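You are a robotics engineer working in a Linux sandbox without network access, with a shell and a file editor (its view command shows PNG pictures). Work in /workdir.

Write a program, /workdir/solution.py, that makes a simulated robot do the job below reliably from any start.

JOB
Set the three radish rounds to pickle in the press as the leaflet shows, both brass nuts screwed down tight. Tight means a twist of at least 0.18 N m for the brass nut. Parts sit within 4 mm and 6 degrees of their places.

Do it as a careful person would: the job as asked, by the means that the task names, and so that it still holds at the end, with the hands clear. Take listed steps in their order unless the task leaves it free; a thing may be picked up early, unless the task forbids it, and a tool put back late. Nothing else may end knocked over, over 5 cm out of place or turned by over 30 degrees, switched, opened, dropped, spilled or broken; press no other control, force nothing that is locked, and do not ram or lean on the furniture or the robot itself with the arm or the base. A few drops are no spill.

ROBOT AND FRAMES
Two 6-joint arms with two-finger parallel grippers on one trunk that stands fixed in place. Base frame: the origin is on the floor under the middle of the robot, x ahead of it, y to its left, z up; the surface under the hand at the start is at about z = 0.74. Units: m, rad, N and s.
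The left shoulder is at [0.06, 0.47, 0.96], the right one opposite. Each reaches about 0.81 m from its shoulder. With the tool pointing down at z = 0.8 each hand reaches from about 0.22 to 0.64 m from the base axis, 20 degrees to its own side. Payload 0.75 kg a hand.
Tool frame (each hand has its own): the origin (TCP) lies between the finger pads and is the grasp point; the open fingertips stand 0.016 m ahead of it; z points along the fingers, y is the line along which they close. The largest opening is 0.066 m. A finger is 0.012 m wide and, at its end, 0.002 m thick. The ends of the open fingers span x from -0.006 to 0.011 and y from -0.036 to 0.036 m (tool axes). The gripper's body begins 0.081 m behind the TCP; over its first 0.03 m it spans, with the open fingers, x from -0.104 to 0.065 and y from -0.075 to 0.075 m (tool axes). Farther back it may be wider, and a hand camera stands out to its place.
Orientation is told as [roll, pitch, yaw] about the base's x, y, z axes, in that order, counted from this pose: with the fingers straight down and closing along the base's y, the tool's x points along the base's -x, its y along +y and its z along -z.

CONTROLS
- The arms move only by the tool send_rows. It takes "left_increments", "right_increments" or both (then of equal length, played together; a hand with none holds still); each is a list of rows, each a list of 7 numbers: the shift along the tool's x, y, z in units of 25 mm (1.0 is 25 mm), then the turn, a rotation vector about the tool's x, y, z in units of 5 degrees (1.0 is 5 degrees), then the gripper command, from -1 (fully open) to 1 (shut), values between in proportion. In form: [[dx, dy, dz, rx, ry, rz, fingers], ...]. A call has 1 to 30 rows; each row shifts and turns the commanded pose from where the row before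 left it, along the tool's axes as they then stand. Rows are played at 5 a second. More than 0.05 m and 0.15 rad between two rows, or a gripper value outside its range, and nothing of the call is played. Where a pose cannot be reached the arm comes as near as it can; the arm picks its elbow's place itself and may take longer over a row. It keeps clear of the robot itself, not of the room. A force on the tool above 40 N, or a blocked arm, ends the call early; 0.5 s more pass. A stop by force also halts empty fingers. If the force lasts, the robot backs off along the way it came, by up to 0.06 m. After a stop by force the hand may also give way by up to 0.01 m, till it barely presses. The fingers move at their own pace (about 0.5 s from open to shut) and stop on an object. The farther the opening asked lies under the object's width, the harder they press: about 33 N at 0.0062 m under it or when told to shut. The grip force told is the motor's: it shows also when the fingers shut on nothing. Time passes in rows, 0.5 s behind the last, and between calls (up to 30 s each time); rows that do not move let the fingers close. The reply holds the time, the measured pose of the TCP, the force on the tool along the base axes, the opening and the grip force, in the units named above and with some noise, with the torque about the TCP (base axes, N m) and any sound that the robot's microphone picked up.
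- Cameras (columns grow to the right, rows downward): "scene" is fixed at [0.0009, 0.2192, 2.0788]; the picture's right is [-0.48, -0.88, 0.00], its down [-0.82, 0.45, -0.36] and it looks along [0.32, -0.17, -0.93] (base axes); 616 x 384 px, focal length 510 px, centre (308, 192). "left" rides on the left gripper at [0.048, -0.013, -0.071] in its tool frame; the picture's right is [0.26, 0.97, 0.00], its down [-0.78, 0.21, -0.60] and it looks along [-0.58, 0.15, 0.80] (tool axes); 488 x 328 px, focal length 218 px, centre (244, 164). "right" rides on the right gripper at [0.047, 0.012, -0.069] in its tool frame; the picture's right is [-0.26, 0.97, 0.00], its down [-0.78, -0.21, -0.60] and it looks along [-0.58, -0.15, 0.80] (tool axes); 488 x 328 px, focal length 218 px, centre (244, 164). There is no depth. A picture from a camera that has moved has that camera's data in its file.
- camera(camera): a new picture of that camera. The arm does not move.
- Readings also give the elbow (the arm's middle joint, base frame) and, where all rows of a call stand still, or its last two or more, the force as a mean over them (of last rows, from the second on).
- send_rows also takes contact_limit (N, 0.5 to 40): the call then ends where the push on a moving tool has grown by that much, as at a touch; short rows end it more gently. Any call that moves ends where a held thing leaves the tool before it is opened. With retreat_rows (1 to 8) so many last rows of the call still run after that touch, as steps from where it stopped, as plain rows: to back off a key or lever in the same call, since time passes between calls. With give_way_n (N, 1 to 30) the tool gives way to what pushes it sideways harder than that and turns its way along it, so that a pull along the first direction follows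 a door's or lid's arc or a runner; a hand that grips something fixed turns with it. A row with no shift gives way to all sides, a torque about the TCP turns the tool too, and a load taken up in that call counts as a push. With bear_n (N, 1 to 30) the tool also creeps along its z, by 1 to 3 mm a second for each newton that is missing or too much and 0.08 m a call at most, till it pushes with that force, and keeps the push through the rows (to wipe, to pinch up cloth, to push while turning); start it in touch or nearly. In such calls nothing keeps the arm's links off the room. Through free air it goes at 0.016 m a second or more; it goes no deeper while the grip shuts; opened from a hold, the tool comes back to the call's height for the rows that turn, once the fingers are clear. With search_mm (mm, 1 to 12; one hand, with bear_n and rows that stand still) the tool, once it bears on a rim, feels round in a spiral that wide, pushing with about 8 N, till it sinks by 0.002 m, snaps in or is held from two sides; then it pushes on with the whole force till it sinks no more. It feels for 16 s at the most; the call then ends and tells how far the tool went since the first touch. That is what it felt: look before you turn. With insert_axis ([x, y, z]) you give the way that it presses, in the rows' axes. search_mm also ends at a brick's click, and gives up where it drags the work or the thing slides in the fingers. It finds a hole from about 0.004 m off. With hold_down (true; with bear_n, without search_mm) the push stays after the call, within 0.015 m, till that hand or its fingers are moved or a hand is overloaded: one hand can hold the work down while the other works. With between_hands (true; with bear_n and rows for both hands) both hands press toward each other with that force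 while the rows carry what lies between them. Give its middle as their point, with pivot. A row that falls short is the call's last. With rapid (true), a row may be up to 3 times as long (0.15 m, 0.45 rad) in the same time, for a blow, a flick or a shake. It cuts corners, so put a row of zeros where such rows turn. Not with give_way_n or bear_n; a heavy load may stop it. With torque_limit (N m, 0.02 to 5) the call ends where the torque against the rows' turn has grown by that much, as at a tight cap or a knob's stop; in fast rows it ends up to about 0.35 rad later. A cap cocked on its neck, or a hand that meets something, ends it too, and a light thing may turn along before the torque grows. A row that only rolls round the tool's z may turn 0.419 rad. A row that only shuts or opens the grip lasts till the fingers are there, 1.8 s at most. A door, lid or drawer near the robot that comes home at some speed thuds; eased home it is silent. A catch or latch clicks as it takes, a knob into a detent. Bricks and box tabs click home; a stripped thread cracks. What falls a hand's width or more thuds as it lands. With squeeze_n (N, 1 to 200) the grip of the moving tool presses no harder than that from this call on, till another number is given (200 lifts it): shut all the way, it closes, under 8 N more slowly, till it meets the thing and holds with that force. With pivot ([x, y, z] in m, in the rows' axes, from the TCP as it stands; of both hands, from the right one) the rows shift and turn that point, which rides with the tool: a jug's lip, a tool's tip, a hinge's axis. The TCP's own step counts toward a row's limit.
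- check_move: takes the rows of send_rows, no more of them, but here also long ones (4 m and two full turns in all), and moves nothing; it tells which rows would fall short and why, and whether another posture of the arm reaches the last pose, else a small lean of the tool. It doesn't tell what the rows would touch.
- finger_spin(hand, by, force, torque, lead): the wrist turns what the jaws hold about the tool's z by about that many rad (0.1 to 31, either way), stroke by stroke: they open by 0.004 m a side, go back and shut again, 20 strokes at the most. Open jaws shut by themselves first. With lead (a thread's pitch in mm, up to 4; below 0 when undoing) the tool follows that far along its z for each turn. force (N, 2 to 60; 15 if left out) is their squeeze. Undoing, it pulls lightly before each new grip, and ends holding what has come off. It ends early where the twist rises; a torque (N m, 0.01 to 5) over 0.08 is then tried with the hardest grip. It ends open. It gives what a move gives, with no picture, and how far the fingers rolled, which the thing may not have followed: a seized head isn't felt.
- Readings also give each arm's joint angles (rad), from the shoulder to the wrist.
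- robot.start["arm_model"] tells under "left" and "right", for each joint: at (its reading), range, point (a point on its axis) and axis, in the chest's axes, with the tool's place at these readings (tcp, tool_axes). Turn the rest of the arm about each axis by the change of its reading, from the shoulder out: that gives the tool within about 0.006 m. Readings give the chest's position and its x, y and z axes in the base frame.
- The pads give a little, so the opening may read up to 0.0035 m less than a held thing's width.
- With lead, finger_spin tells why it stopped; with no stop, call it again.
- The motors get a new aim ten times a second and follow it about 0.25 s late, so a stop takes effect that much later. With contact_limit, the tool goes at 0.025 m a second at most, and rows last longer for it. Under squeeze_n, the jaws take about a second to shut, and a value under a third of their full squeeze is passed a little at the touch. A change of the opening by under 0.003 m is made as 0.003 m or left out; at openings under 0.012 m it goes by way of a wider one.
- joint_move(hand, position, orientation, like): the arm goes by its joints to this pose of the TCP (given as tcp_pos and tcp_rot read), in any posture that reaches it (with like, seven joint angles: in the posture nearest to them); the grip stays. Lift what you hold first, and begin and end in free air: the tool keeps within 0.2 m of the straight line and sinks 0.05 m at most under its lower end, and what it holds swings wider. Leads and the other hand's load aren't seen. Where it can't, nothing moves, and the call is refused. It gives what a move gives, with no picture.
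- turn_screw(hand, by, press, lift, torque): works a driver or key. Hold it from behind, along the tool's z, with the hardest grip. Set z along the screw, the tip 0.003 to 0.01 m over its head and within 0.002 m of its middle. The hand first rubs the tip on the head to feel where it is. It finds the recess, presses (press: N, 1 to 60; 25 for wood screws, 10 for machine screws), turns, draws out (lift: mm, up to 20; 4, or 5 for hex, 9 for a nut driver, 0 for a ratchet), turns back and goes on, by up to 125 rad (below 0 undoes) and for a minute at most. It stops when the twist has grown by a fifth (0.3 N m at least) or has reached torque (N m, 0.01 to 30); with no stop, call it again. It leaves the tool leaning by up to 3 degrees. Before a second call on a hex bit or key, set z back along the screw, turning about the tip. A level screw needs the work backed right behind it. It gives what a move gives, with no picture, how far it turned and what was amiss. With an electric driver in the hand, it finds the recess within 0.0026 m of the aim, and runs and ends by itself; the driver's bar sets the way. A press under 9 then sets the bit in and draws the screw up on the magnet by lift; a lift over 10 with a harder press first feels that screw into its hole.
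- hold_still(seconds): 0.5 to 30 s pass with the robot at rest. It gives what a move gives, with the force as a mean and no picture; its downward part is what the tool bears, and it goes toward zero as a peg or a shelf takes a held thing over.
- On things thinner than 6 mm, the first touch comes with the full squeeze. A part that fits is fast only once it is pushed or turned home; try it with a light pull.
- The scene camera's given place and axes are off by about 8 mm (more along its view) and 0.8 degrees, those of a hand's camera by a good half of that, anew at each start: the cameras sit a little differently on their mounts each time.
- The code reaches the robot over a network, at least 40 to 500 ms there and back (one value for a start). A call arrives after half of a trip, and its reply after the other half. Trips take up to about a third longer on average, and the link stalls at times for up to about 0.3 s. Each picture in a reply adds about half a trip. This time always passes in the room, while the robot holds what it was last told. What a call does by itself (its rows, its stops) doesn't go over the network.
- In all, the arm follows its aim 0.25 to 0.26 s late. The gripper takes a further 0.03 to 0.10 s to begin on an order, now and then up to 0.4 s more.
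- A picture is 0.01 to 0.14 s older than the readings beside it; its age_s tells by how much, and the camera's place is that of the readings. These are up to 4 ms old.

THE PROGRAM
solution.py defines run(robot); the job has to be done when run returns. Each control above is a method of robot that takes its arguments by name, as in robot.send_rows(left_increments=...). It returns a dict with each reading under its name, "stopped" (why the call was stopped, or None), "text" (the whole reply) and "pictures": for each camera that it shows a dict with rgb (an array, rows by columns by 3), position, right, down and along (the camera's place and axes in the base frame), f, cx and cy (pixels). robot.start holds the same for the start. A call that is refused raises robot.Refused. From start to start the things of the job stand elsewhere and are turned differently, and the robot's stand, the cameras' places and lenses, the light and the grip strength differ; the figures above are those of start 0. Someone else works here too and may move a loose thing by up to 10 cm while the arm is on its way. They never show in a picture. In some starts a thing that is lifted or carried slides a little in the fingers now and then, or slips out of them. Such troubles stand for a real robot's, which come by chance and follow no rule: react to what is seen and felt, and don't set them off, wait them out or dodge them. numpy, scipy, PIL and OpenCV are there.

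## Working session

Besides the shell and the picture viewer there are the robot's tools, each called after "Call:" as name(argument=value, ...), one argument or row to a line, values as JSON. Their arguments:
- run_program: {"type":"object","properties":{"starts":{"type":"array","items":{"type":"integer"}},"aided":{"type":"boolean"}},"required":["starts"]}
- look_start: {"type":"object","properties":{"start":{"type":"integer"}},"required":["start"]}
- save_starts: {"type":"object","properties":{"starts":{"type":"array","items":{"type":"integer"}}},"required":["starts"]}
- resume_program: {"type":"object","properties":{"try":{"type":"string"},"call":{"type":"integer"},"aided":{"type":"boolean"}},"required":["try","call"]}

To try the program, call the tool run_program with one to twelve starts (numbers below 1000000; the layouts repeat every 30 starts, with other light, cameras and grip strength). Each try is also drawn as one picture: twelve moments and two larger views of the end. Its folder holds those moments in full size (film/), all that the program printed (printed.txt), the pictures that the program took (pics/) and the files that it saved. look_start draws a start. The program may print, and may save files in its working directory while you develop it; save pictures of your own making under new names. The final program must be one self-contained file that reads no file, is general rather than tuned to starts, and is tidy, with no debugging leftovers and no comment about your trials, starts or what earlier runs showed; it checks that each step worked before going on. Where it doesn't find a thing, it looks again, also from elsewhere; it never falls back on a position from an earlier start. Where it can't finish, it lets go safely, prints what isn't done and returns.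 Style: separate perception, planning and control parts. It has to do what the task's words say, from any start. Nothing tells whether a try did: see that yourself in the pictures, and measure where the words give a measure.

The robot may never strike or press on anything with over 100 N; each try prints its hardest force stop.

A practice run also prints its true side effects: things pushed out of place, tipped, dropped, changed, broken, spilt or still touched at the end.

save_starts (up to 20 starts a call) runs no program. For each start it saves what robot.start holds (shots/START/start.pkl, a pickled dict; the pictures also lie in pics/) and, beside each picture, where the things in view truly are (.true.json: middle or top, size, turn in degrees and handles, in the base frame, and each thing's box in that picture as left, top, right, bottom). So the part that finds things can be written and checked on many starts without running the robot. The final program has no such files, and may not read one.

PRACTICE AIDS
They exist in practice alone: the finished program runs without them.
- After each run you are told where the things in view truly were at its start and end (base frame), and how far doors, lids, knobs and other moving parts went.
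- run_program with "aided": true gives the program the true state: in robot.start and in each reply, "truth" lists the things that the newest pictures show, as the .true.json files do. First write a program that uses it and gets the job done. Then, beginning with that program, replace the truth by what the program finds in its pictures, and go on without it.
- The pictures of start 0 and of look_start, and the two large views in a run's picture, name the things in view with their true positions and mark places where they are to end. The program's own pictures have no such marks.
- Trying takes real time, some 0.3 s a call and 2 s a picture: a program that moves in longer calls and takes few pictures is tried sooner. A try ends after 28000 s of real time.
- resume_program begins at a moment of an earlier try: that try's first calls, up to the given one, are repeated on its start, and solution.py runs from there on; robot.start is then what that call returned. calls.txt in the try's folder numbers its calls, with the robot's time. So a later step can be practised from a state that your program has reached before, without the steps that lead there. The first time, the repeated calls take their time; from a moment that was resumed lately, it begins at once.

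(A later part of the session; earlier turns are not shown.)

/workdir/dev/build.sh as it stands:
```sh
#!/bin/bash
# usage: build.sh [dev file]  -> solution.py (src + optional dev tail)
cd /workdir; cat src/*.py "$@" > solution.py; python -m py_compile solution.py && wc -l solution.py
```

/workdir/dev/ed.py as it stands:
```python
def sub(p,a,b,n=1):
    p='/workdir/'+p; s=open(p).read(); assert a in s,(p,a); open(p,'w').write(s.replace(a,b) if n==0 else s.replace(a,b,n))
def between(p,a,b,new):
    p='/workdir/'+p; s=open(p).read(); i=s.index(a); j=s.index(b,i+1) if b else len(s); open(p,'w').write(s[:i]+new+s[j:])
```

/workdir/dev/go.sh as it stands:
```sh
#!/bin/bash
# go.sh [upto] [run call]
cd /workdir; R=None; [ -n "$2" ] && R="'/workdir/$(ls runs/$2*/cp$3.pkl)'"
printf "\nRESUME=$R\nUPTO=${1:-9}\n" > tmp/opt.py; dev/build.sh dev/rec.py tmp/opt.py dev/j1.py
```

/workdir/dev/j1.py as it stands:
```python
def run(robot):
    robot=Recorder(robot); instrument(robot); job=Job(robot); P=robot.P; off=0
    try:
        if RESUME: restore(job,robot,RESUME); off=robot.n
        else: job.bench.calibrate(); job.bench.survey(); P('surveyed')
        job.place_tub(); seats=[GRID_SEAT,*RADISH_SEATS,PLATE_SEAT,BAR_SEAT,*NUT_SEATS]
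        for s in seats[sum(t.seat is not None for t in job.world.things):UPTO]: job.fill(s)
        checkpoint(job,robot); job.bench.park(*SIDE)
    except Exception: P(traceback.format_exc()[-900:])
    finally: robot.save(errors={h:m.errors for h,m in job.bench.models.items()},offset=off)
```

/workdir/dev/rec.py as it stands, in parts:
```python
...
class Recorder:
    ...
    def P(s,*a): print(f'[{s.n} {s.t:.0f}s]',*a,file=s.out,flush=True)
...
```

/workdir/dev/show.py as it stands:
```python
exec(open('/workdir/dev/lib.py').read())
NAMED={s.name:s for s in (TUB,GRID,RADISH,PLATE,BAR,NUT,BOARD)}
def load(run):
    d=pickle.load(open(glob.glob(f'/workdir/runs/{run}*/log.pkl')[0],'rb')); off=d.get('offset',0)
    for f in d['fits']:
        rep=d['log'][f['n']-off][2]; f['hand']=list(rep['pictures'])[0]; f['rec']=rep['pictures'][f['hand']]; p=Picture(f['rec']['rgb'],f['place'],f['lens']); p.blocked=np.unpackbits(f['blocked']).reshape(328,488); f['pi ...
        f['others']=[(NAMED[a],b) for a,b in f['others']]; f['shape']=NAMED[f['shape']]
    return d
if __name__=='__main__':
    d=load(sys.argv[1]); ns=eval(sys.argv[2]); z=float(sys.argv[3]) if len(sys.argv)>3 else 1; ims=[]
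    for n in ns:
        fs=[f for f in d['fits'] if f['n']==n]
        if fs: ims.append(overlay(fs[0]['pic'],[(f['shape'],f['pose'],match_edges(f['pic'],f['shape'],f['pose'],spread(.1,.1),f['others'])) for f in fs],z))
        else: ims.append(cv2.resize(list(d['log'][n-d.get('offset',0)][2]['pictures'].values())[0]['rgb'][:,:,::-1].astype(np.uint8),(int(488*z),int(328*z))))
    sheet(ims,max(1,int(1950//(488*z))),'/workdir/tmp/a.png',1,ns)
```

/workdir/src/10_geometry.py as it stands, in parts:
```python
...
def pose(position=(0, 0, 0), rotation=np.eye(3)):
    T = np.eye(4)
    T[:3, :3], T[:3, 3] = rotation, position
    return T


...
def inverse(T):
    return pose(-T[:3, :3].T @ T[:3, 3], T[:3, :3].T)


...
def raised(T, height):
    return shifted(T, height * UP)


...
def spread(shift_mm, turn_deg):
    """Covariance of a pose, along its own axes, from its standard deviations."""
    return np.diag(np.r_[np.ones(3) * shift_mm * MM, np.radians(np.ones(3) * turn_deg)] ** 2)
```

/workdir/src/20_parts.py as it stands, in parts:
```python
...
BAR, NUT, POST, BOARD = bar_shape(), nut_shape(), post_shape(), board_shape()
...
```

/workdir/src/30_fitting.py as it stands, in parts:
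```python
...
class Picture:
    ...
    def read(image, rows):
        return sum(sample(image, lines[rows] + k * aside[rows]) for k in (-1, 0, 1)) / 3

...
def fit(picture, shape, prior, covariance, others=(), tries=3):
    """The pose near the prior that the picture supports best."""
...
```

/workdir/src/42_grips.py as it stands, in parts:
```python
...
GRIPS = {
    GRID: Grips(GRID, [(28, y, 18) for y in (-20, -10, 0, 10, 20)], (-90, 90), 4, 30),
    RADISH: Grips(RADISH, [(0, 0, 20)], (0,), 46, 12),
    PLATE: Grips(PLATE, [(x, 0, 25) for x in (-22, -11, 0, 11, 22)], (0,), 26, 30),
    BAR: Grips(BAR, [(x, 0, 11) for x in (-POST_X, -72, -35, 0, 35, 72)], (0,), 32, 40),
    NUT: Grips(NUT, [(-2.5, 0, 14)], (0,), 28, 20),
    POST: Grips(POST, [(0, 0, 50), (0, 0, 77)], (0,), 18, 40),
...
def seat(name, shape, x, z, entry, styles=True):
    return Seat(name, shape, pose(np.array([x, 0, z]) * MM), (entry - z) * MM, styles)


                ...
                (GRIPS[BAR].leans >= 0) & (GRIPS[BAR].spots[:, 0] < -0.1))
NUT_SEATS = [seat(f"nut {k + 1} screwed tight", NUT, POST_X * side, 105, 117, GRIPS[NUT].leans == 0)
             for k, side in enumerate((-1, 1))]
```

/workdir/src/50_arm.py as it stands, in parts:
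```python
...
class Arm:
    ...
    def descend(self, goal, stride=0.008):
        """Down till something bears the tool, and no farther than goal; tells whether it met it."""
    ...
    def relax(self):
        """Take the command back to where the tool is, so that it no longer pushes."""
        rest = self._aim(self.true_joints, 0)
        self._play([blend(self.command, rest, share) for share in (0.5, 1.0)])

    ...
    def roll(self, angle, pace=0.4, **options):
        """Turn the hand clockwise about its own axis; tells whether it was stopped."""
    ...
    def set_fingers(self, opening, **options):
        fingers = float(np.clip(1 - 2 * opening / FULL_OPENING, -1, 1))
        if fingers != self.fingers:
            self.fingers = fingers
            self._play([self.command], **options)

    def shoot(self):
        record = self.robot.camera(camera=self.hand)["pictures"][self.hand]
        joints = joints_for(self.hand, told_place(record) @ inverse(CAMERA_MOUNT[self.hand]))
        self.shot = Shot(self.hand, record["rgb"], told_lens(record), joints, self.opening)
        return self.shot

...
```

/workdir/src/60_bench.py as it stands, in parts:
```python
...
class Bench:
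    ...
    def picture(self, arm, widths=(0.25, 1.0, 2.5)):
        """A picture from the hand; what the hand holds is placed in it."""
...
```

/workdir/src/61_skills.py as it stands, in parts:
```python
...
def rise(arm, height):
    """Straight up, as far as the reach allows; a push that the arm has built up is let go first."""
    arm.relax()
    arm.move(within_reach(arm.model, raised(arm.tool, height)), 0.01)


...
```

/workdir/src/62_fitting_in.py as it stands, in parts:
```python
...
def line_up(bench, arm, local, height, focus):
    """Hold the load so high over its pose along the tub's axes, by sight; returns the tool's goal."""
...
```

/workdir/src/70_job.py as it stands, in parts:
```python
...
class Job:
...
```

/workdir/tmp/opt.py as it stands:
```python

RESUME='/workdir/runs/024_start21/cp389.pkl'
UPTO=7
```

```bash
cd /workdir && grep -v " fit " $(ls -d runs/* | tail -1)/dev.txt
```

```text
[389 0s] CARRY nut right lean 0 merit 4.6 [ 449.2 -310. ] -> nut 1 screwed tight
[392 609s]    settle r 0 [ 2.5  2.  -1.6] 
[394 610s]    fingers 44 -> 43.7 0.0
[395 611s]    settle r 1 [ 0.1  0.5 -2.7] 
[398 615s]    descend r 3 [0.7 0.1 0.1] False
[399 617s]    fingers 0 -> 27.7 17.3
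[407 628s]    settle r 1 [ 0.5 -2.8  0.4] 
[408 628s]    settle r 0 [ 0.3 -2.8 -0. ] 
[412 633s]    descend r 4 [1.3 5.5 3.3] True
[415 637s]    roll (np.float64(-1.684398232617928),) {} moved [12.3 -3.   0.9] q6 -2.5 lag 0.0 F [-1.1, -2.3, 0.4] M -0.01 open 0.0 | stopped in row 5 (right hand): the held thing left the tool; the commanded pose is now the | right joints allow a turn about the tool's z of: [5.411, -0.524] | true [(array([  -4., -107.,  113.]), -107.0, 0), -92.0, ([0.83, 0.846], 0)]
[416 640s]    roll (np.float64(4.995396143296482),) {'torque_limit': 0.12} moved [-2.2  0.1  0.1] q6 2.49 lag 0.006 F [0.0, -1.6, 0.1] M 0.04 open 0.0 |  | right joints allow a turn about the tool's z of: [0.524, -5.411] | true [(array([  -4., -107.,  113.]), -57.0, 0), -92.0, ([0.83, 0.846], 0)]
[417 641s]    fingers 38 -> 36.9 0.1
[418 644s]    roll (np.float64(-5.0027611156402605),) {} moved [-12.2   9.   -2.3] q6 -2.49 lag -0.013 F [-1.0, -0.4, 1.2] M -0.03 open 38.0 |  | right joints allow a turn about the tool's z of: [5.411, -0.524] heard: thud | true [-92.0, ([0.83, 0.846], 0)]
[420 647s]    fingers 0 -> 0.0 16.9
[421 650s]    roll (np.float64(4.999567075737995),) {'torque_limit': 0.12} moved [-0.3  0.5 -0.5] q6 2.48 lag 0.013 F [1.8, 1.6, 0.2] M 0.0 open 0.0 |  | right joints allow a turn about the tool's z of: [0.524, -5.411] | true [-92.0, ([0.83, 0.846], 0)]
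[422 651s]    fingers 38 -> 38.0 0.0
[423 655s]    roll (np.float64(-4.995397366149323),) {} moved [-0.7 -0.1  1.2] q6 -2.49 lag -0.009 F [-2.6, -1.5, 0.0] M -0.03 open 38.0 |  | right joints allow a turn about the tool's z of: [5.411, -0.524] | true [-92.0, ([0.83, 0.846], 0)]
[425 657s]    fingers 0 -> 0.0 15.2
[426 660s]    roll (np.float64(4.997153320370308),) {'torque_limit': 0.12} moved [-1.8 -1.   0.1] q6 2.49 lag 0.012 F [-4.2, -3.0, 0.3] M 0.01 open 0.0 |  | right joints allow a turn about the tool's z of: [0.524, -5.411] | true [-92.0, ([0.83, 0.846], 0)]
[427 662s]    fingers 38 -> 38.0 0.0
[428 665s]    roll (np.float64(-4.997319650286467),) {} moved [ 0.4  0.4 -0.6] q6 -2.49 lag -0.009 F [-1.0, -0.4, 0.0] M -0.03 open 38.0 |  | right joints allow a turn about the tool's z of: [5.411, -0.524] | true [-92.0, ([0.83, 0.846], 0)]
[430 668s]    fingers 0 -> 0.0 0.0
[431 671s]    roll (np.float64(4.997861683383656),) {'torque_limit': 0.12} moved [-0.8  0.5  0.5] q6 2.49 lag 0.009 F [-2.7, -2.1, -0.2] M 0.04 open 0.0 |  | right joints allow a turn about the tool's z of: [0.524, -5.411] | true [-92.0, ([0.83, 0.846], 0)]
[432 672s]    fingers 38 -> 38.0 0.0
[433 675s]    roll (np.float64(-4.994959576623469),) {} moved [-0.8 -1.4 -0.7] q6 -2.48 lag -0.014 F [-2.8, -1.6, 0.5] M -0.03 open 38.0 |  | right joints allow a turn about the tool's z of: [5.411, -0.524] | true [-92.0, ([0.83, 0.846], 0)]
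[435 677s]    fingers 0 -> 0.0 11.6
[436 681s]    roll (np.float64(4.99278969987701),) {'torque_limit': 0.12} moved [ 0.3  0.7 -1.2] q6 2.48 lag 0.015 F [-0.8, -0.3, -1.3] M 0.04 open 0.0 |  | right joints allow a turn about the tool's z of: [0.524, -5.411] | true [-92.0, ([0.83, 0.846], 0)]
[437 682s]    fingers 38 -> 38.0 0.2
[438 685s]    roll (np.float64(-4.99004963005309),) {} moved [-0.3 -1.8  0. ] q6 -2.48 lag -0.013 F [-1.1, -1.5, -0.4] M -0.01 open 38.0 |  | right joints allow a turn about the tool's z of: [5.411, -0.524] | true [-92.0, ([0.83, 0.846], 0)]
[440 687s]    fingers 0 -> 0.0 0.0
[441 690s]    roll (np.float64(4.9909270302866755),) {'torque_limit': 0.12} moved [ 1.2  1.2 -0.1] q6 2.49 lag 0.012 F [1.8, 1.1, 0.6] M 0.01 open 0.0 |  | right joints allow a turn about the tool's z of: [0.524, -5.411] | true [-92.0, ([0.83, 0.846], 0)]
[442 692s]    fingers 38 -> 38.0 0.0
[443 695s]    roll (np.float64(-4.99336051510584),) {} moved [1.5 1.  0.3] q6 -2.48 lag -0.015 F [0.1, 1.5, -0.1] M -0.04 open 38.0 |  | right joints allow a turn about the tool's z of: [5.411, -0.524] | true [-92.0, ([0.83, 0.846], 0)]
[445 697s]    fingers 0 -> 0.0 14.5
[446 701s]    roll (np.float64(4.9932794829610145),) {'torque_limit': 0.12} moved [-1.5 -0.2  0.2] q6 2.5 lag 0.002 F [-1.7, -1.3, -0.1] M 0.02 open 0.0 |  | right joints allow a turn about the tool's z of: [0.524, -5.411] | true [-92.0, ([0.83, 0.846], 0)]
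[447 702s]    fingers 38 -> 38.0 0.1
[448 705s]    roll (np.float64(-4.997051429646611),) {} moved [ 1.1 -0.9 -2.1] q6 -2.49 lag -0.009 F [-0.7, -0.8, -0.7] M -0.03 open 38.0 |  | right joints allow a turn about the tool's z of: [5.411, -0.524] | true [-92.0, ([0.83, 0.846], 0)]
[450 708s]    fingers 0 -> 0.0 15.0
[451 711s]    roll (np.float64(4.994717807533348),) {'torque_limit': 0.12} moved [-1.1 -0.3  2. ] q6 2.48 lag 0.01 F [-4.3, -3.6, -0.2] M 0.01 open 0.0 |  | right joints allow a turn about the tool's z of: [0.524, -5.411] | true [-92.0, ([0.83, 0.846], 0)]
[452 712s]    fingers 38 -> 38.0 0.0
[453 715s]    roll (np.float64(-4.9904903858612535),) {} moved [ 0.5  0.5 -1.1] q6 -2.48 lag -0.015 F [0.8, -0.4, 0.6] M 0.01 open 38.0 |  | right joints allow a turn about the tool's z of: [5.411, -0.524] | true [-92.0, ([0.83, 0.846], 0)]
[455 718s]    fingers 0 -> 0.0 15.9
[456 721s]    roll (np.float64(4.988596651082409),) {'torque_limit': 0.12} moved [-0.9 -1.1  0. ] q6 2.48 lag 0.009 F [-2.8, -2.9, 0.3] M 0.01 open 0.0 |  | right joints allow a turn about the tool's z of: [0.524, -5.411] | true [-92.0, ([0.83, 0.846], 0)]
[457 722s]    fingers 38 -> 38.0 0.0
[458 725s]    roll (np.float64(-4.992306269391097),) {} moved [ 0.2 -1.  -0.5] q6 -2.49 lag -0.011 F [-1.2, -1.4, 0.4] M -0.06 open 38.0 |  | right joints allow a turn about the tool's z of: [5.411, -0.524] | true [-92.0, ([0.83, 0.846], 0)]
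[460 728s]    fingers 0 -> 0.0 13.7
[461 731s]    roll (np.float64(4.993422284499859),) {'torque_limit': 0.12} moved [-1.9 -0.4 -0.1] q6 2.49 lag 0.003 F [-2.3, -1.6, -0.3] M 0.0 open 0.0 |  | right joints allow a turn about the tool's z of: [0.524, -5.411] | true [-92.0, ([0.83, 0.846], 0)]
[462 732s]    fingers 38 -> 38.0 0.0
[463 735s]    roll (np.float64(-4.995822271491113),) {} moved [0.1 0.2 0.1] q6 -2.49 lag -0.014 F [-1.2, -0.1, 0.0] M -0.04 open 38.0 |  | right joints allow a turn about the tool's z of: [5.411, -0.524] | true [-92.0, ([0.83, 0.846], 0)]
[465 738s]    fingers 0 -> 0.0 16.0
[466 741s]    roll (np.float64(4.995677461313196),) {'torque_limit': 0.12} moved [-0.4 -0.6 -0.4] q6 2.49 lag 0.004 F [-0.9, -0.9, -0.5] M 0.04 open 0.0 |  | right joints allow a turn about the tool's z of: [0.524, -5.411] | true [-92.0, ([0.83, 0.846], 0)]
[467 742s]    fingers 38 -> 38.0 0.2
[468 745s]    roll (np.float64(-4.998664782468052),) {} moved [0.5 0.  0. ] q6 -2.49 lag -0.014 F [-0.6, 0.2, 0.6] M -0.03 open 38.0 |  | right joints allow a turn about the tool's z of: [5.411, -0.524] | true [-92.0, ([0.83, 0.846], 0)]
[470 748s]    fingers 0 -> 0.0 13.7
[471 751s]    roll (np.float64(4.99944531538566),) {'torque_limit': 0.12} moved [-1.2 -0.5  0.1] q6 2.49 lag 0.009 F [-2.6, -1.4, 0.3] M 0.01 open 0.0 |  | right joints allow a turn about the tool's z of: [0.524, -5.411] | true [-92.0, ([0.83, 0.846], 0)]
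[472 752s]    fingers 38 -> 38.0 0.1
[473 755s]    roll (np.float64(-4.996288701404405),) {} moved [-0.1  0.1  0.7] q6 -2.48 lag -0.019 F [-4.1, -3.0, -0.5] M -0.03 open 38.0 |  | right joints allow a turn about the tool's z of: [5.411, -0.524] | true [-92.0, ([0.83, 0.846], 0)]
[475 758s]    fingers 0 -> 0.0 11.8
[476 759s]    roll (0.15,) {'pace': 0.05} moved [-0.3 -1.2  0.1] q6 -2.35 lag 0.002 F [-4.1, -2.7, -0.1] M -0.02 open 0.0 |  | right joints allow a turn about the tool's z of: [5.411, -0.698] | true [-92.0, ([0.83, 0.846], 0)]
[477 760s]    roll (0.15,) {'pace': 0.05} moved [-0.5  0.6 -0.1] q6 -2.2 lag 0.003 F [-2.9, -1.5, -0.3] M 0.03 open 0.0 |  | right joints allow a turn about the tool's z of: [5.236, -0.873] | true [-92.0, ([0.83, 0.846], 0)]
[478 761s]    roll (0.15,) {'pace': 0.05} moved [1.4 0.4 0.2] q6 -2.05 lag 0.001 F [0.6, 1.0, 0.1] M 0.05 open 0.0 |  | right joints allow a turn about the tool's z of: [5.061, -0.873] | true [-92.0, ([0.83, 0.846], 0)]
[479 762s]    fingers 38 -> 38.0 0.1
[481 765s]   SEAT est [ 0.  0. -0.] true []
```

```bash
cd /workdir && grep " fit " runs/027*/dev.txt | tail -12; python dev/show.py 027 "[402,406,408,414]" 2; cat dev/trace.py; python dev/trace.py 027 408 419
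```

```text
[404 625s]    fit nut 0.84/41 [ 0.3 -0.  -0.5] [0.1 0.  0. ] err [ 4.5  1.8 -3.6] yaw 0.0 tilt 0.7/2
[404 625s]    fit nut 0.85/42 [ 0.3  0.  -1. ] [0.5 0.8 0. ] err [ 4.5  2.  -4.1] yaw 0.0 tilt 1.3/2
[404 625s]    fit nut 0.88/44 [ 0.5  0.2 -1.2] [1.  0.5 0. ] err [ 4.4  2.1 -4.2] yaw 0.0 tilt 1.7/2
[404 625s]    fit tub 0.95/120 [ 0.3  0.1 -0.3] [ 0.2 -0.1 -0.2] err [ 1.3  4.2 -0.6] yaw 0.9 tilt 0.2/0
[406 627s]    fit nut 0.78/38 [-0.1 -0.1 -0.2] [-0.1  0.4  0. ] err [ 3.8  1.5 -3.8] yaw 0.0 tilt 0.1/2
[406 627s]    fit nut 0.81/40 [ 0.  -0.4 -0.7] [-0.9  1.   0. ] err [ 4.   1.7 -4.3] yaw 0.0 tilt 1.1/2
[406 627s]    fit nut 0.85/43 [-0.1 -0.8 -0.5] [-2.1  0.8  0. ] err [ 4.2  1.6 -4.1] yaw 0.0 tilt 2.1/2
[406 627s]    fit tub 0.99/115 [-0.2  0.3 -0. ] [-0.  -0.   0.1] err [ 1.   4.  -0.7] yaw 1.0 tilt 0.2/0
[408 628s]    fit nut 0.80/39 [-0.1  0.   0. ] [0.  0.3 0. ] err [ 4.4  1.8 -3.5] yaw 0.0 tilt 0.6/1
[408 628s]    fit nut 0.82/41 [ 0.4 -0.3 -0.8] [-0.7  0.7  0. ] err [ 4.6  2.3 -4.3] yaw 0.0 tilt 1.1/1
[408 628s]    fit nut 0.84/42 [ 0.3 -0.5 -0.9] [-1.3  1.1 -0. ] err [ 4.7  2.3 -4.4] yaw 0.0 tilt 1.8/1
[408 628s]    fit tub 0.99/101 [ 0.3 -0.3  0.2] [-0.  -0.1  0. ] err [ 1.2  4.3 -0.5] yaw 1.0 tilt 0.3/0
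exec(open('/workdir/dev/lib.py').read())
def trace(run,a,b):
    d=pickle.load(open(glob.glob(f'/workdir/runs/{run}*/log.pkl')[0],'rb')); off=d.get('offset',0); cmd={h:read_pose(d['log'][0][2],h) for h in SIDE}; last={}
    for n,(name,kw,rep) in enumerate(d['log']):
        n+=off
        for h in SIDE:
            if name=='joint_move' and kw['hand']==h: cmd[h]=pose(kw['position'],Rotation.from_euler('xyz',kw['orientation']).as_matrix()@POINTING_DOWN)
            elif name=='send_rows' and h+'_increments' in kw:
                for r in kw[h+'_increments']: cmd[h]=nudged(cmd[h],np.r_[np.array(r[:3])*.025,np.radians(r[3:6])*5])
            elif not(name=='finger_spin' and kw['hand']==h): continue
            q=joints_for(h,read_pose(rep,h)); c=joints_for(h,cmd[h]); T=forward(h,q+d['errors'][h][:6])
            if a<=n<=b and h in last: print(n,h[0],len(kw.get(h+'_increments',[])),'daim',((c-last[h][0])*1e3).round().astype(int),'dq',((q-last[h][1])*1e3).round().astype(int),'lag',((c-q)*1e3).round().astype(int),(T[:3,3]*1e3).round(1),'F',np.round(rep[h+'_ft_force']).astype(int),rep['stopped'] or '')
            last[h]=(c,q)
if __name__=='__main__': trace(sys.argv[1],int(sys.argv[2]),int(sys.argv[3]))
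409 r 3 daim [ -8 -15  29  14 -37 -12] dq [ -1  -2  22   6 -26  -6] lag [-6 -7 22  7 -9 -3] [ 476.8 -117.1  877. ] F [5 4 0] 
410 r 3 daim [  0  29   9   0 -14  -1] dq [ -4  -1  18   3 -21  -5] lag [-2 23 13  4 -2  1] [ 477.4 -118.7  872.3] F [0 0 3] 
411 r 3 daim [  4   5   2   0 -13   3] dq [-1 -1  1  2 -2 -2] lag [  3  29  14   3 -13   6] [ 477.5 -118.7  872.3] F [-2 -3  7] 
412 r 2 daim [ -1 -23   0  -4   8  -3] dq [ 0 -1  1  0  0  0] lag [ 2  7 13 -1 -4  3] [ 477.4 -118.8  872.3] F [5 4 2] 
413 r 2 daim [  0  16  13   0 -12  -1] dq [ 0 -3  5 -1 -6  1] lag [  2  25  21   0 -10   2] [ 477.5 -118.8  872.3] F [ 1  0 10] 
415 r 5 daim [    0     0     0     0     0 -1684] dq [  -14     2    -6   -10   -32 -1680] lag [16 24 27 10 21 -3] [ 489.8 -121.8  873.1] F [-1 -2  0] stopped in row 5 (right hand): the held thing left the tool; the commanded pose is now the measured one
416 r 13 daim [   0    0    0    0    0 4995] dq [   0    1   -2    7   11 4989] lag [16 23 29  3 11  3] [ 487.6 -121.7  873.3] F [ 0 -2  0] 
417 r 1 daim [0 0 0 0 0 0] dq [-21  -2 -12  -8 -10   9] lag [37 25 40 11 21 -6] [ 499.7 -128.6  877.9] F [10  0  2] 
418 r 13 daim [    0     0     0     0     0 -5003] dq [   23    -4    14     9     2 -4993] lag [ 14  28  26   2  18 -16] [ 487.5 -119.6  875.6] F [-1  0  1] 
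```

View /workdir/tmp/a.png

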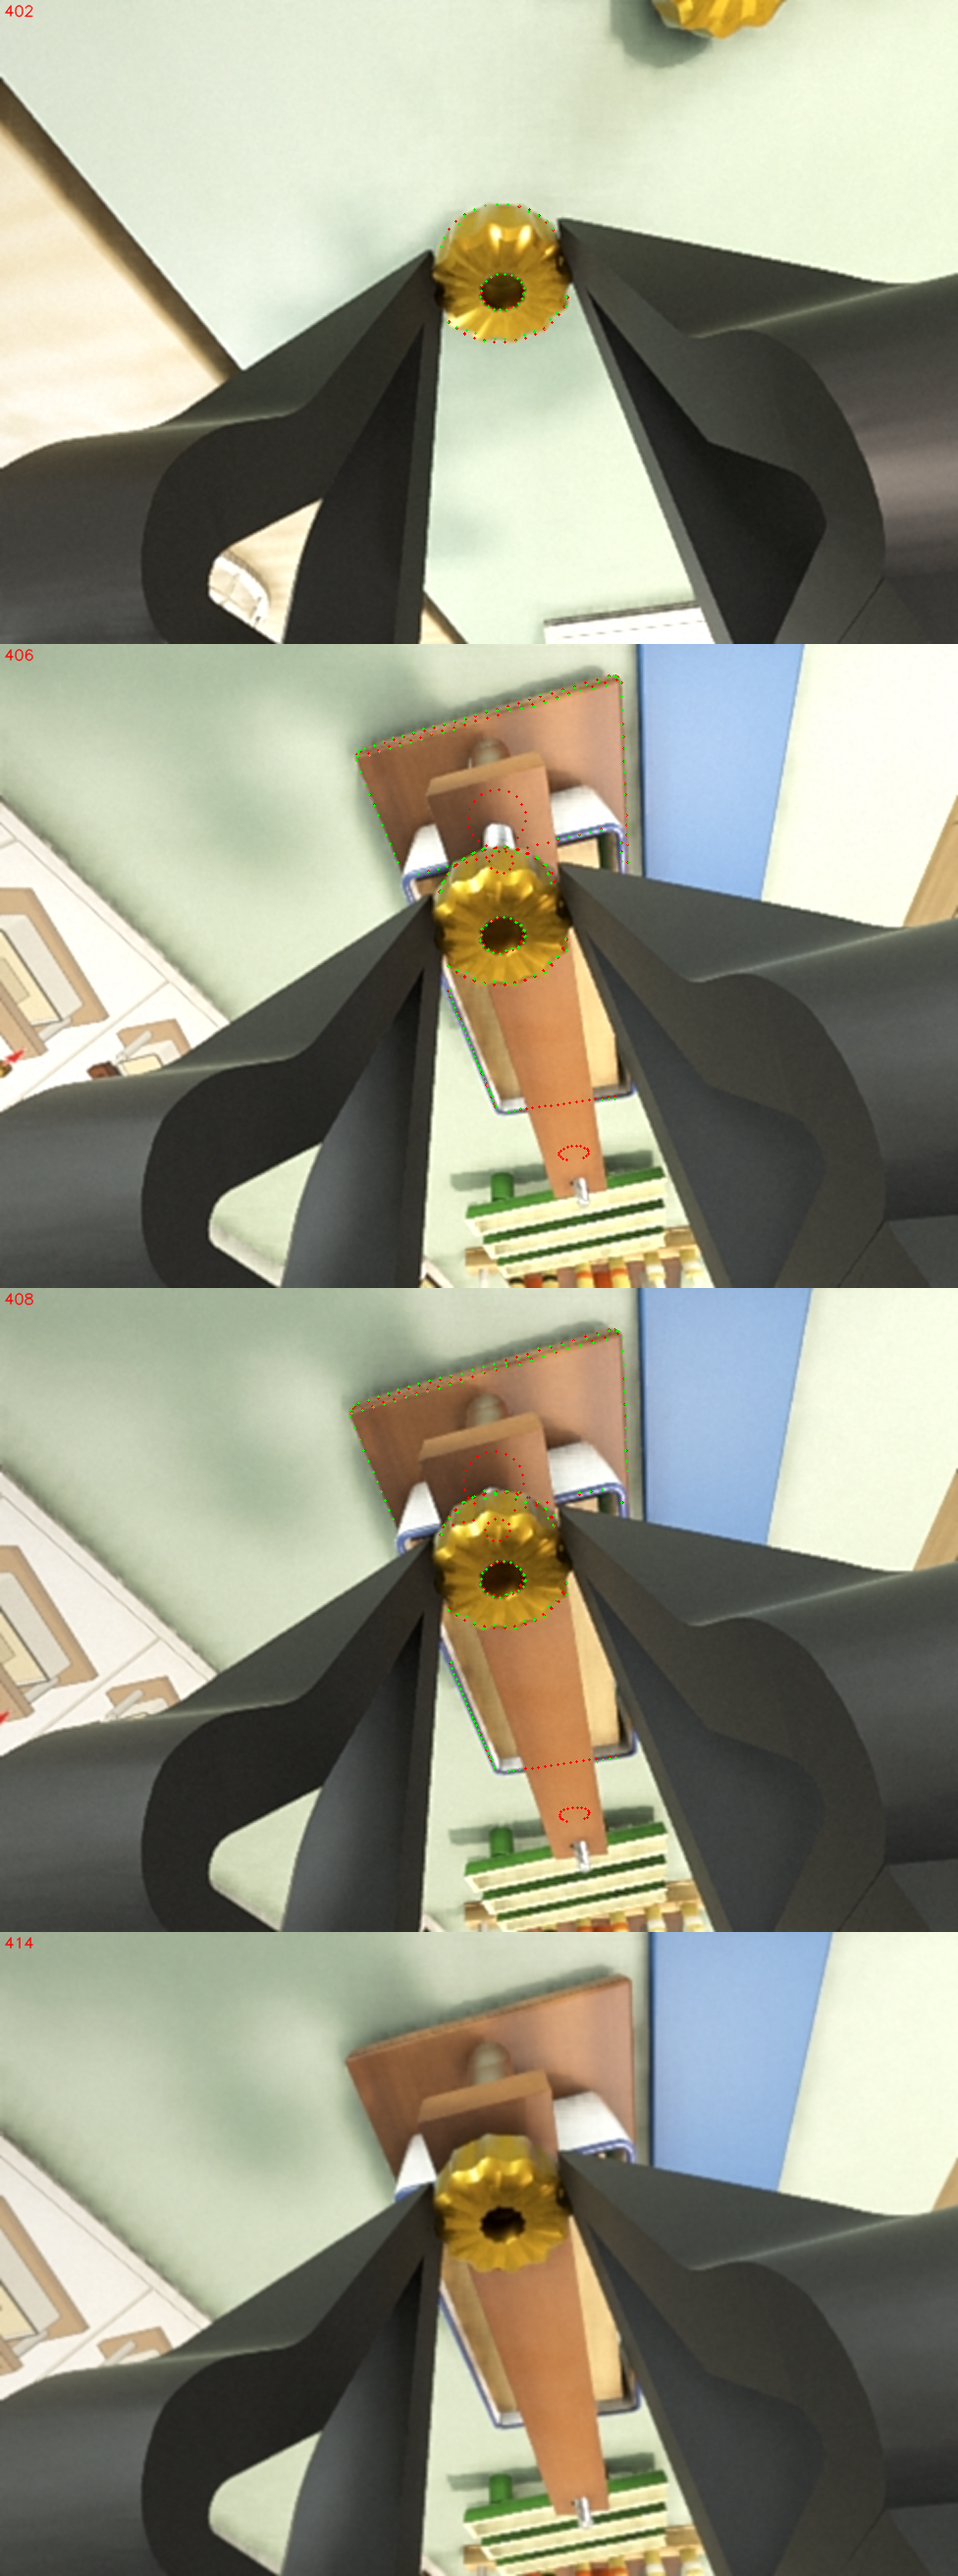

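```bash
cd /workdir && cat > tmp/e.py <<'E'
exec(open('/workdir/dev/ed.py').read())
sub('src/42_grips.py','[(-2.5, 0, 14)], (0,), 28, 20)','[(-1.5, 0, 10.5), (0, 0, 14)], (0,), 28, 20)')
sub('src/42_grips.py','105, 117, GRIPS[NUT].leans == 0)','105, 117,\n                  (GRIPS[NUT].leans == 0) & (GRIPS[NUT].spots[:, 2] < 0.012))')
E
python tmp/e.py; cat > dev/x1.py <<'E'

def screw_on(bench, arm, seat, local):
    thing, tub = arm.load, bench.world.tub
    goal = line_up(bench, arm, local, seat.entry + 0.006, raised(local, seat.entry))
    bench.robot.P('hold',arm.hold[:3,3]*1e3,arm.rolled)
    arm.descend(goal, stride=0.005)
    arm.shoot()
    for k in range(12):
        stopped=arm.roll(2.5-arm.rolled,torque_limit=0.12)
        if stopped: break
        arm.relax()
        arm.set_fingers(0.040)
        arm.roll(-2.5-arm.rolled)
        if k==0: arm.descend(raised(arm.tool,-0.006))
        arm.shoot()
        arm.set_fingers(0,squeeze_n=15)
        arm.relax()
    if arm.opening>.02:
      arm.relax()
      for k in range(4):
        arm.roll(0.1,pace=0.05)
    arm.set_fingers(0.040)
    arm.load=None; thing.seat=local; thing.pose=tub.pose@local
    rise(arm, 0.05)
Job.FITTINGS[NUT]=screw_on
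E
sed -i "s/'|',' '.join(l for l in self.reply\['text'\].split('\\\\n') if not l.startswith(('left_','right_','chest','t:','stopped')))\[:100\],/[l for l in self.reply['text'].split('\\\\n') if 'heard' in l],/" dev/rec.py; grep -c heard dev/rec.py
dev/go.sh 7 024 389; dev/build.sh dev/rec.py tmp/opt.py dev/x1.py dev/j1.py
```

```text
1
2152 solution.py
2177 solution.py
```

Call:
resume_program(
  try="024_start21",
  call=389,
  aided=true,
)

```text
start 21: the program ran to its end; ended at 742 s after 87 calls; force stops 0; side effects: none; picture: runs/028_start21/film.png
truly, at the start (base frame, m): radish round middle [0.575, 0.103, 0.751], turned -47.0 degrees; radish round middle [0.304, -0.096, 0.751], turned -89.0 degrees; radish round middle [0.517, -0.291, 0.751], turned -85.0 degrees; press tub middle [0.497, -0.08, 0.799], turned -90.0 degrees; drain grid middle [0.396, 0.144, 0.751], turned 4.0 degrees; pressing plate middle [0.623, -0.094, 0.76], turned -93.0 degrees; cross bar middle [0.606, -0.324, 0.748], turned -81.0 degrees; brass nut middle [0.44, -0.313, 0.749], turned -169.0 degrees; brass nut middle [0.394, -0.258, 0.749], turned 1.0 degrees; small cutting board middle [0.372, -0.08, 0.743], turned -90.0 degrees; thumb nut middle [0.437, -0.58, 0.75], turned -90.0 degrees; noodle chute middle [0.497, 0.298, 0.764], turned 180.0 degrees; fan guard middle [0.607, -0.595, 0.774], turned -90.0 degrees; thumb nut middle [0.437, -0.66, 0.75], turned -90.0 degrees; noodle chute middle [0.497, 0.368, 0.764], turned 180.0 degrees; leaflet middle [0.807, -0.137, 0.873], turned -85.0 degrees
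truly, at the end (base frame, m): press tub middle [0.473, -0.014, 0.799], turned -91.0 degrees; drain grid middle [0.472, -0.014, 0.774], turned 89.0 degrees; pressing plate middle [0.476, -0.011, 0.809], turned -91.0 degrees; cross bar middle [0.474, -0.013, 0.838], turned -91.0 degrees; brass nut middle [0.472, -0.122, 0.855], turned -17.0 degrees; brass nut middle [0.394, -0.258, 0.749], turned 1.0 degrees; short post middle [0.367, 0.512, 0.771], turned -90.0 degrees; short post middle [0.412, 0.512, 0.771], turned -90.0 degrees; medium post middle [0.457, 0.512, 0.791], turned -90.0 degrees; thumb nut middle [0.437, -0.58, 0.75], turned -90.0 degrees; thumb nut middle [0.437, -0.66, 0.75], turned -90.0 degrees; medium post middle [0.502, 0.512, 0.791], turned -90.0 degrees; tall post middle [0.547, 0.512, 0.811], turned -90.0 degrees; post rack middle [0.502, 0.512, 0.751], turned -90.0 degrees; noodle chute middle [0.497, 0.438, 0.764], turned 180.0 degrees; tall post middle [0.592, 0.512, 0.811], turned -90.0 degrees
```

```bash
cd /workdir && grep -v " fit " $(ls -d runs/* | tail -1)/dev.txt | sed 's/np.float64//; s/array//'
```

```text
[389 0s] CARRY nut right lean 0 merit 4.6 [ 449.2 -310. ] -> nut 1 screwed tight
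[392 607s]    settle r 0 [ 2.4  1.4 -5.2] 
[394 608s]    fingers 44 -> 43.7 0.0
[395 609s]    settle r 1 [ 0.7 -0.  -3.8] 
[398 613s]    descend r 3 [0.4 0.1 0.1] False
[399 615s]    fingers 0 -> 27.7 17.3
[408 630s]    settle r 1 [ 0.8 -0.1  2.2] 
[409 630s]    settle r 0 [0.9 0.2 3.8] 
[409 630s] hold [ 3.1 -0.4 18.5] -2.6205031917833725
[414 636s]    descend r 5 [ 1.1  4.6 -1.3] True
[416 641s]    roll ((5.116184694484804),) {'torque_limit': 0.12} moved [ 0.  -1.   0.6] q6 2.49 lag 0.014 F [-0.5, -1.5, -1.8] M 0.07 open 28.1 |  [] | true [(([  -1., -108.,  112.]), 66.0, 0), -91.0, ([0.83, 0.846], 0)]
[418 643s]    fingers 40 -> 39.9 0.1
[419 646s]    roll ((-4.987058605441247),) {} moved [0.8 0.5 0.4] q6 -2.49 lag -0.01 F [3.9, 3.6, 0.5] M -0.04 open 39.9 |  [] | true [(([  -1., -108.,  112.]), 66.0, 0), -91.0, ([0.83, 0.846], 0)]
[420 647s]    descend r 1 [1.7 2.3 3.5] False
[422 648s]    fingers 0 -> 28.5 14.3
[424 653s]    roll ((4.996682467594378),) {'torque_limit': 0.12} moved [-1.4 -0.  -1. ] q6 2.49 lag 0.01 F [1.2, 1.0, -1.9] M 0.02 open 28.5 |  [] | true [(([  -2., -108.,  111.]), 144.0, 0), -91.0, ([0.83, 0.846], 0)]
[426 655s]    fingers 40 -> 39.5 0.0
[427 658s]    roll ((-4.988760955336398),) {} moved [-0.2 -0.5  0. ] q6 -2.49 lag -0.012 F [0.1, -0.6, -0.7] M -0.03 open 39.5 |  [] | true [(([  -2., -108.,  111.]), 143.0, 0), -91.0, ([0.83, 0.846], 0)]
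[429 660s]    fingers 0 -> 27.7 13.8
[431 665s]    roll ((5.00060925590128),) {'torque_limit': 0.12} moved [-0.4  0.5  0.5] q6 2.49 lag 0.014 F [-1.6, -1.1, -0.1] M 0.03 open 27.7 |  [] | true [(([  -2., -108.,  110.]), -143.0, 0), -91.0, ([0.83, 0.846], 0)]
[433 668s]    fingers 40 -> 39.9 0.0
[434 671s]    roll ((-4.985306118279851),) {} moved [-0.4  0.3  0.1] q6 -2.49 lag -0.009 F [2.2, 1.6, -0.1] M -0.03 open 39.9 |  [] | true [(([  -2., -108.,  110.]), -143.0, 0), -91.0, ([0.83, 0.846], 0)]
[436 672s]    fingers 0 -> 28.5 14.0
[438 678s]    roll ((4.999302768277592),) {'torque_limit': 0.12} moved [-0.8  0.5 -0.1] q6 2.49 lag 0.011 F [2.3, 0.8, -0.4] M 0.07 open 28.5 |  [] | true [(([  -2., -108.,  109.]), -66.0, 0), -91.0, ([0.83, 0.846], 0)]
[440 680s]    fingers 40 -> 39.5 0.0
[441 684s]    roll ((-4.988653814694743),) {} moved [0.7 0.4 1.2] q6 -2.49 lag -0.006 F [-0.2, -0.4, -1.0] M 0.0 open 39.5 |  [] | true [(([  -2., -108.,  109.]), -66.0, 0), -91.0, ([0.83, 0.846], 0)]
[443 685s]    fingers 0 -> 27.7 14.0
[445 690s]    roll ((5.005372412336459),) {'torque_limit': 0.12} moved [-0.6  0.6 -0. ] q6 2.49 lag 0.013 F [0.7, 0.9, -1.5] M 0.03 open 27.7 |  [] | true [(([  -2., -108.,  108.]), 6.0, 0), -91.0, ([0.83, 0.846], 0)]
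[447 692s]    fingers 40 -> 39.9 0.1
[448 696s]    roll ((-4.987130055497838),) {} moved [-1.4 -0.8  1.3] q6 -2.49 lag -0.006 F [-2.1, -1.0, -0.8] M -0.07 open 39.9 |  [] | true [(([  -2., -108.,  108.]), 6.0, 0), -91.0, ([0.83, 0.846], 0)]
[450 697s]    fingers 0 -> 28.5 14.4
[452 702s]    roll ((4.99803748913898),) {'torque_limit': 0.12} moved [-0.2 -0.   0.1] q6 2.49 lag 0.013 F [1.3, 0.9, 0.1] M 0.05 open 28.9 |  [] | true [(([  -2., -108.,  107.]), 79.0, 0), -91.0, ([0.83, 0.846], 0)]
[454 704s]    fingers 40 -> 39.5 0.0
[455 707s]    roll ((-4.9857027647219905),) {} moved [-0.8 -1.   1.7] q6 -2.49 lag -0.012 F [-1.5, -1.0, -0.2] M -0.02 open 39.5 |  [] | true [(([  -2., -108.,  107.]), 79.0, 0), -91.0, ([0.83, 0.846], 0)]
[457 708s]    fingers 0 -> 27.7 14.6
[459 714s]    roll ((4.998579893208978),) {'torque_limit': 0.12} moved [-0.4  0.2 -0.1] q6 2.49 lag 0.014 F [0.3, 0.1, 0.3] M 0.06 open 27.7 |  [] | true [(([  -2., -108.,  106.]), 156.0, 0), -91.0, ([0.83, 0.846], 0)]
[461 716s]    fingers 40 -> 39.9 0.1
[462 719s]    roll ((-4.985972943370662),) {} moved [-0.6 -0.9  1.3] q6 -2.49 lag -0.01 F [0.9, 0.6, 0.6] M -0.05 open 39.9 |  [] | true [(([  -2., -108.,  106.]), 156.0, 0), -91.0, ([0.83, 0.846], 0)]
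[464 721s]    fingers 0 -> 28.5 14.1
[466 725s]    roll ((5.000866261208792),) {'torque_limit': 0.12} moved [-2.9  0.1 -0. ] q6 0.9 lag 0.0 F [-2.9, -1.6, -0.4] M -0.09 open 28.1 | stopped in row 10 (right hand): the torque grew by the amount asked; the commanded pose is [] | true [(([  -2., -108.,  106.]), -17.0, 0), -91.0, ([0.83, 0.846], 0)]
[468 727s]    roll (0.1,) {'pace': 0.05} moved [0.3 0.1 0.3] q6 0.97 lag 0.021 F [0.5, 0.4, -3.6] M 0.18 open 28.1 |  [] | true [(([  -1., -108.,  106.]), -17.0, 0), -91.0, ([0.83, 0.846], 0)]
[469 728s]    roll (0.1,) {'pace': 0.05} moved [-0.2  0.8  0.7] q6 1.08 lag 0.013 F [1.3, 1.9, -4.1] M 0.05 open 28.1 |  [] | true [(([  -1., -108.,  106.]), -17.0, 0), -91.0, ([0.83, 0.846], 0)]
[470 729s]    roll (0.1,) {'pace': 0.05} moved [-1.   0.9  0. ] q6 1.18 lag 0.019 F [-3.2, -0.9, -5.5] M 0.1 open 27.4 |  [] | true [(([  -1., -108.,  106.]), -17.0, 0), -91.0, ([0.83, 0.846], 0)]
[471 730s]    roll (0.1,) {'pace': 0.05} moved [-0.7  0.8  0.2] q6 1.28 lag 0.017 F [-3.1, -1.5, -4.6] M 0.15 open 27.4 |  [] | true [(([  -1., -108.,  106.]), -17.0, 0), -91.0, ([0.83, 0.846], 0)]
[472 731s]    fingers 40 -> 40.3 0.0
[474 734s]   SEAT est [ 0.  0. -0.] true [(([-108. ,   -0.9,  106. ]), 0)]
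```

```bash
cd /workdir && cat runs/028*/printed.txt | tail -5; cat > dev/x1.py <<'E'

def screw_on(bench, arm, seat, local):
    thing, tub = arm.load, bench.world.tub; P=bench.robot.P
    goal = line_up(bench, arm, local, seat.entry + 0.006, raised(local, seat.entry))
    P('hold',arm.hold[:3,3]*1e3,arm.rolled)
    arm.descend(goal, stride=0.005)
    for k in range(12):
        stopped=arm.roll(2.5-arm.rolled,torque_limit=0.12)
        arm.relax()
        arm.set_fingers(0.040)
        if stopped: break
        arm.roll(-2.5-arm.rolled)
        if k==0: arm.descend(raised(arm.tool,-0.006))
        arm.shoot()
        arm.set_fingers(0,squeeze_n=15)
        arm.relax()
    arm.roll(-1-arm.rolled)
    arm.set_fingers(0,squeeze_n=200)
    arm.relax()
    for k in range(10):
        arm.roll(0.012)
    arm.set_fingers(0.040)
    arm.load=None; thing.seat=local; thing.pose=tub.pose@local
    arm.relax()
    for q in (-2.5,-1.5,-.5,.5,1.5,2.5):
        arm.roll(q-arm.rolled); pic=bench.picture(arm)
        s=fit(pic,NUT,thing.pose,spread(3,2)); P('  nut in tool',(inverse(arm.tool)@s.pose)[:3,3]*1e3,s.pose[:3,3]*1e3)
    rise(arm, 0.05)
Job.FITTINGS[NUT]=screw_on
E
dev/go.sh 8 024 389; dev/build.sh dev/rec.py tmp/opt.py dev/x1.py dev/j1.py
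```

```text
2152 solution.py
2181 solution.py
```

Call:
resume_program(
  try="024_start21",
  call=389,
  aided=true,
)

```text
start 21: the program ran to its end; ended at 885 s after 202 calls; force stops 0; side effects: none; picture: runs/029_start21/film.png
truly, at the start (base frame, m): radish round middle [0.575, 0.103, 0.751], turned -47.0 degrees; radish round middle [0.304, -0.096, 0.751], turned -89.0 degrees; radish round middle [0.517, -0.291, 0.751], turned -85.0 degrees; press tub middle [0.497, -0.08, 0.799], turned -90.0 degrees; drain grid middle [0.396, 0.144, 0.751], turned 4.0 degrees; pressing plate middle [0.623, -0.094, 0.76], turned -93.0 degrees; cross bar middle [0.606, -0.324, 0.748], turned -81.0 degrees; brass nut middle [0.44, -0.313, 0.749], turned -169.0 degrees; brass nut middle [0.394, -0.258, 0.749], turned 1.0 degrees; small cutting board middle [0.372, -0.08, 0.743], turned -90.0 degrees; thumb nut middle [0.437, -0.58, 0.75], turned -90.0 degrees; noodle chute middle [0.497, 0.298, 0.764], turned 180.0 degrees; fan guard middle [0.607, -0.595, 0.774], turned -90.0 degrees; thumb nut middle [0.437, -0.66, 0.75], turned -90.0 degrees; noodle chute middle [0.497, 0.368, 0.764], turned 180.0 degrees; leaflet middle [0.807, -0.137, 0.873], turned -85.0 degrees
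truly, at the end (base frame, m): press tub middle [0.472, -0.015, 0.799], turned -90.0 degrees; drain grid middle [0.471, -0.015, 0.774], turned 90.0 degrees; pressing plate middle [0.474, -0.012, 0.809], turned -90.0 degrees; cross bar middle [0.472, -0.014, 0.838], turned -90.0 degrees; brass nut middle [0.472, -0.123, 0.855], turned -21.0 degrees; brass nut middle [0.471, 0.093, 0.861], turned -170.0 degrees; short post middle [0.367, 0.512, 0.771], turned -90.0 degrees; short post middle [0.412, 0.512, 0.771], turned -90.0 degrees; medium post middle [0.457, 0.512, 0.791], turned -90.0 degrees; thumb nut middle [0.437, -0.58, 0.75], turned -90.0 degrees; thumb nut middle [0.437, -0.66, 0.75], turned -90.0 degrees; medium post middle [0.502, 0.512, 0.791], turned -90.0 degrees; tall post middle [0.547, 0.512, 0.811], turned -90.0 degrees; post rack middle [0.502, 0.512, 0.751], turned -90.0 degrees; noodle chute middle [0.497, 0.438, 0.764], turned 180.0 degrees; tall post middle [0.592, 0.512, 0.811], turned -90.0 degrees
```

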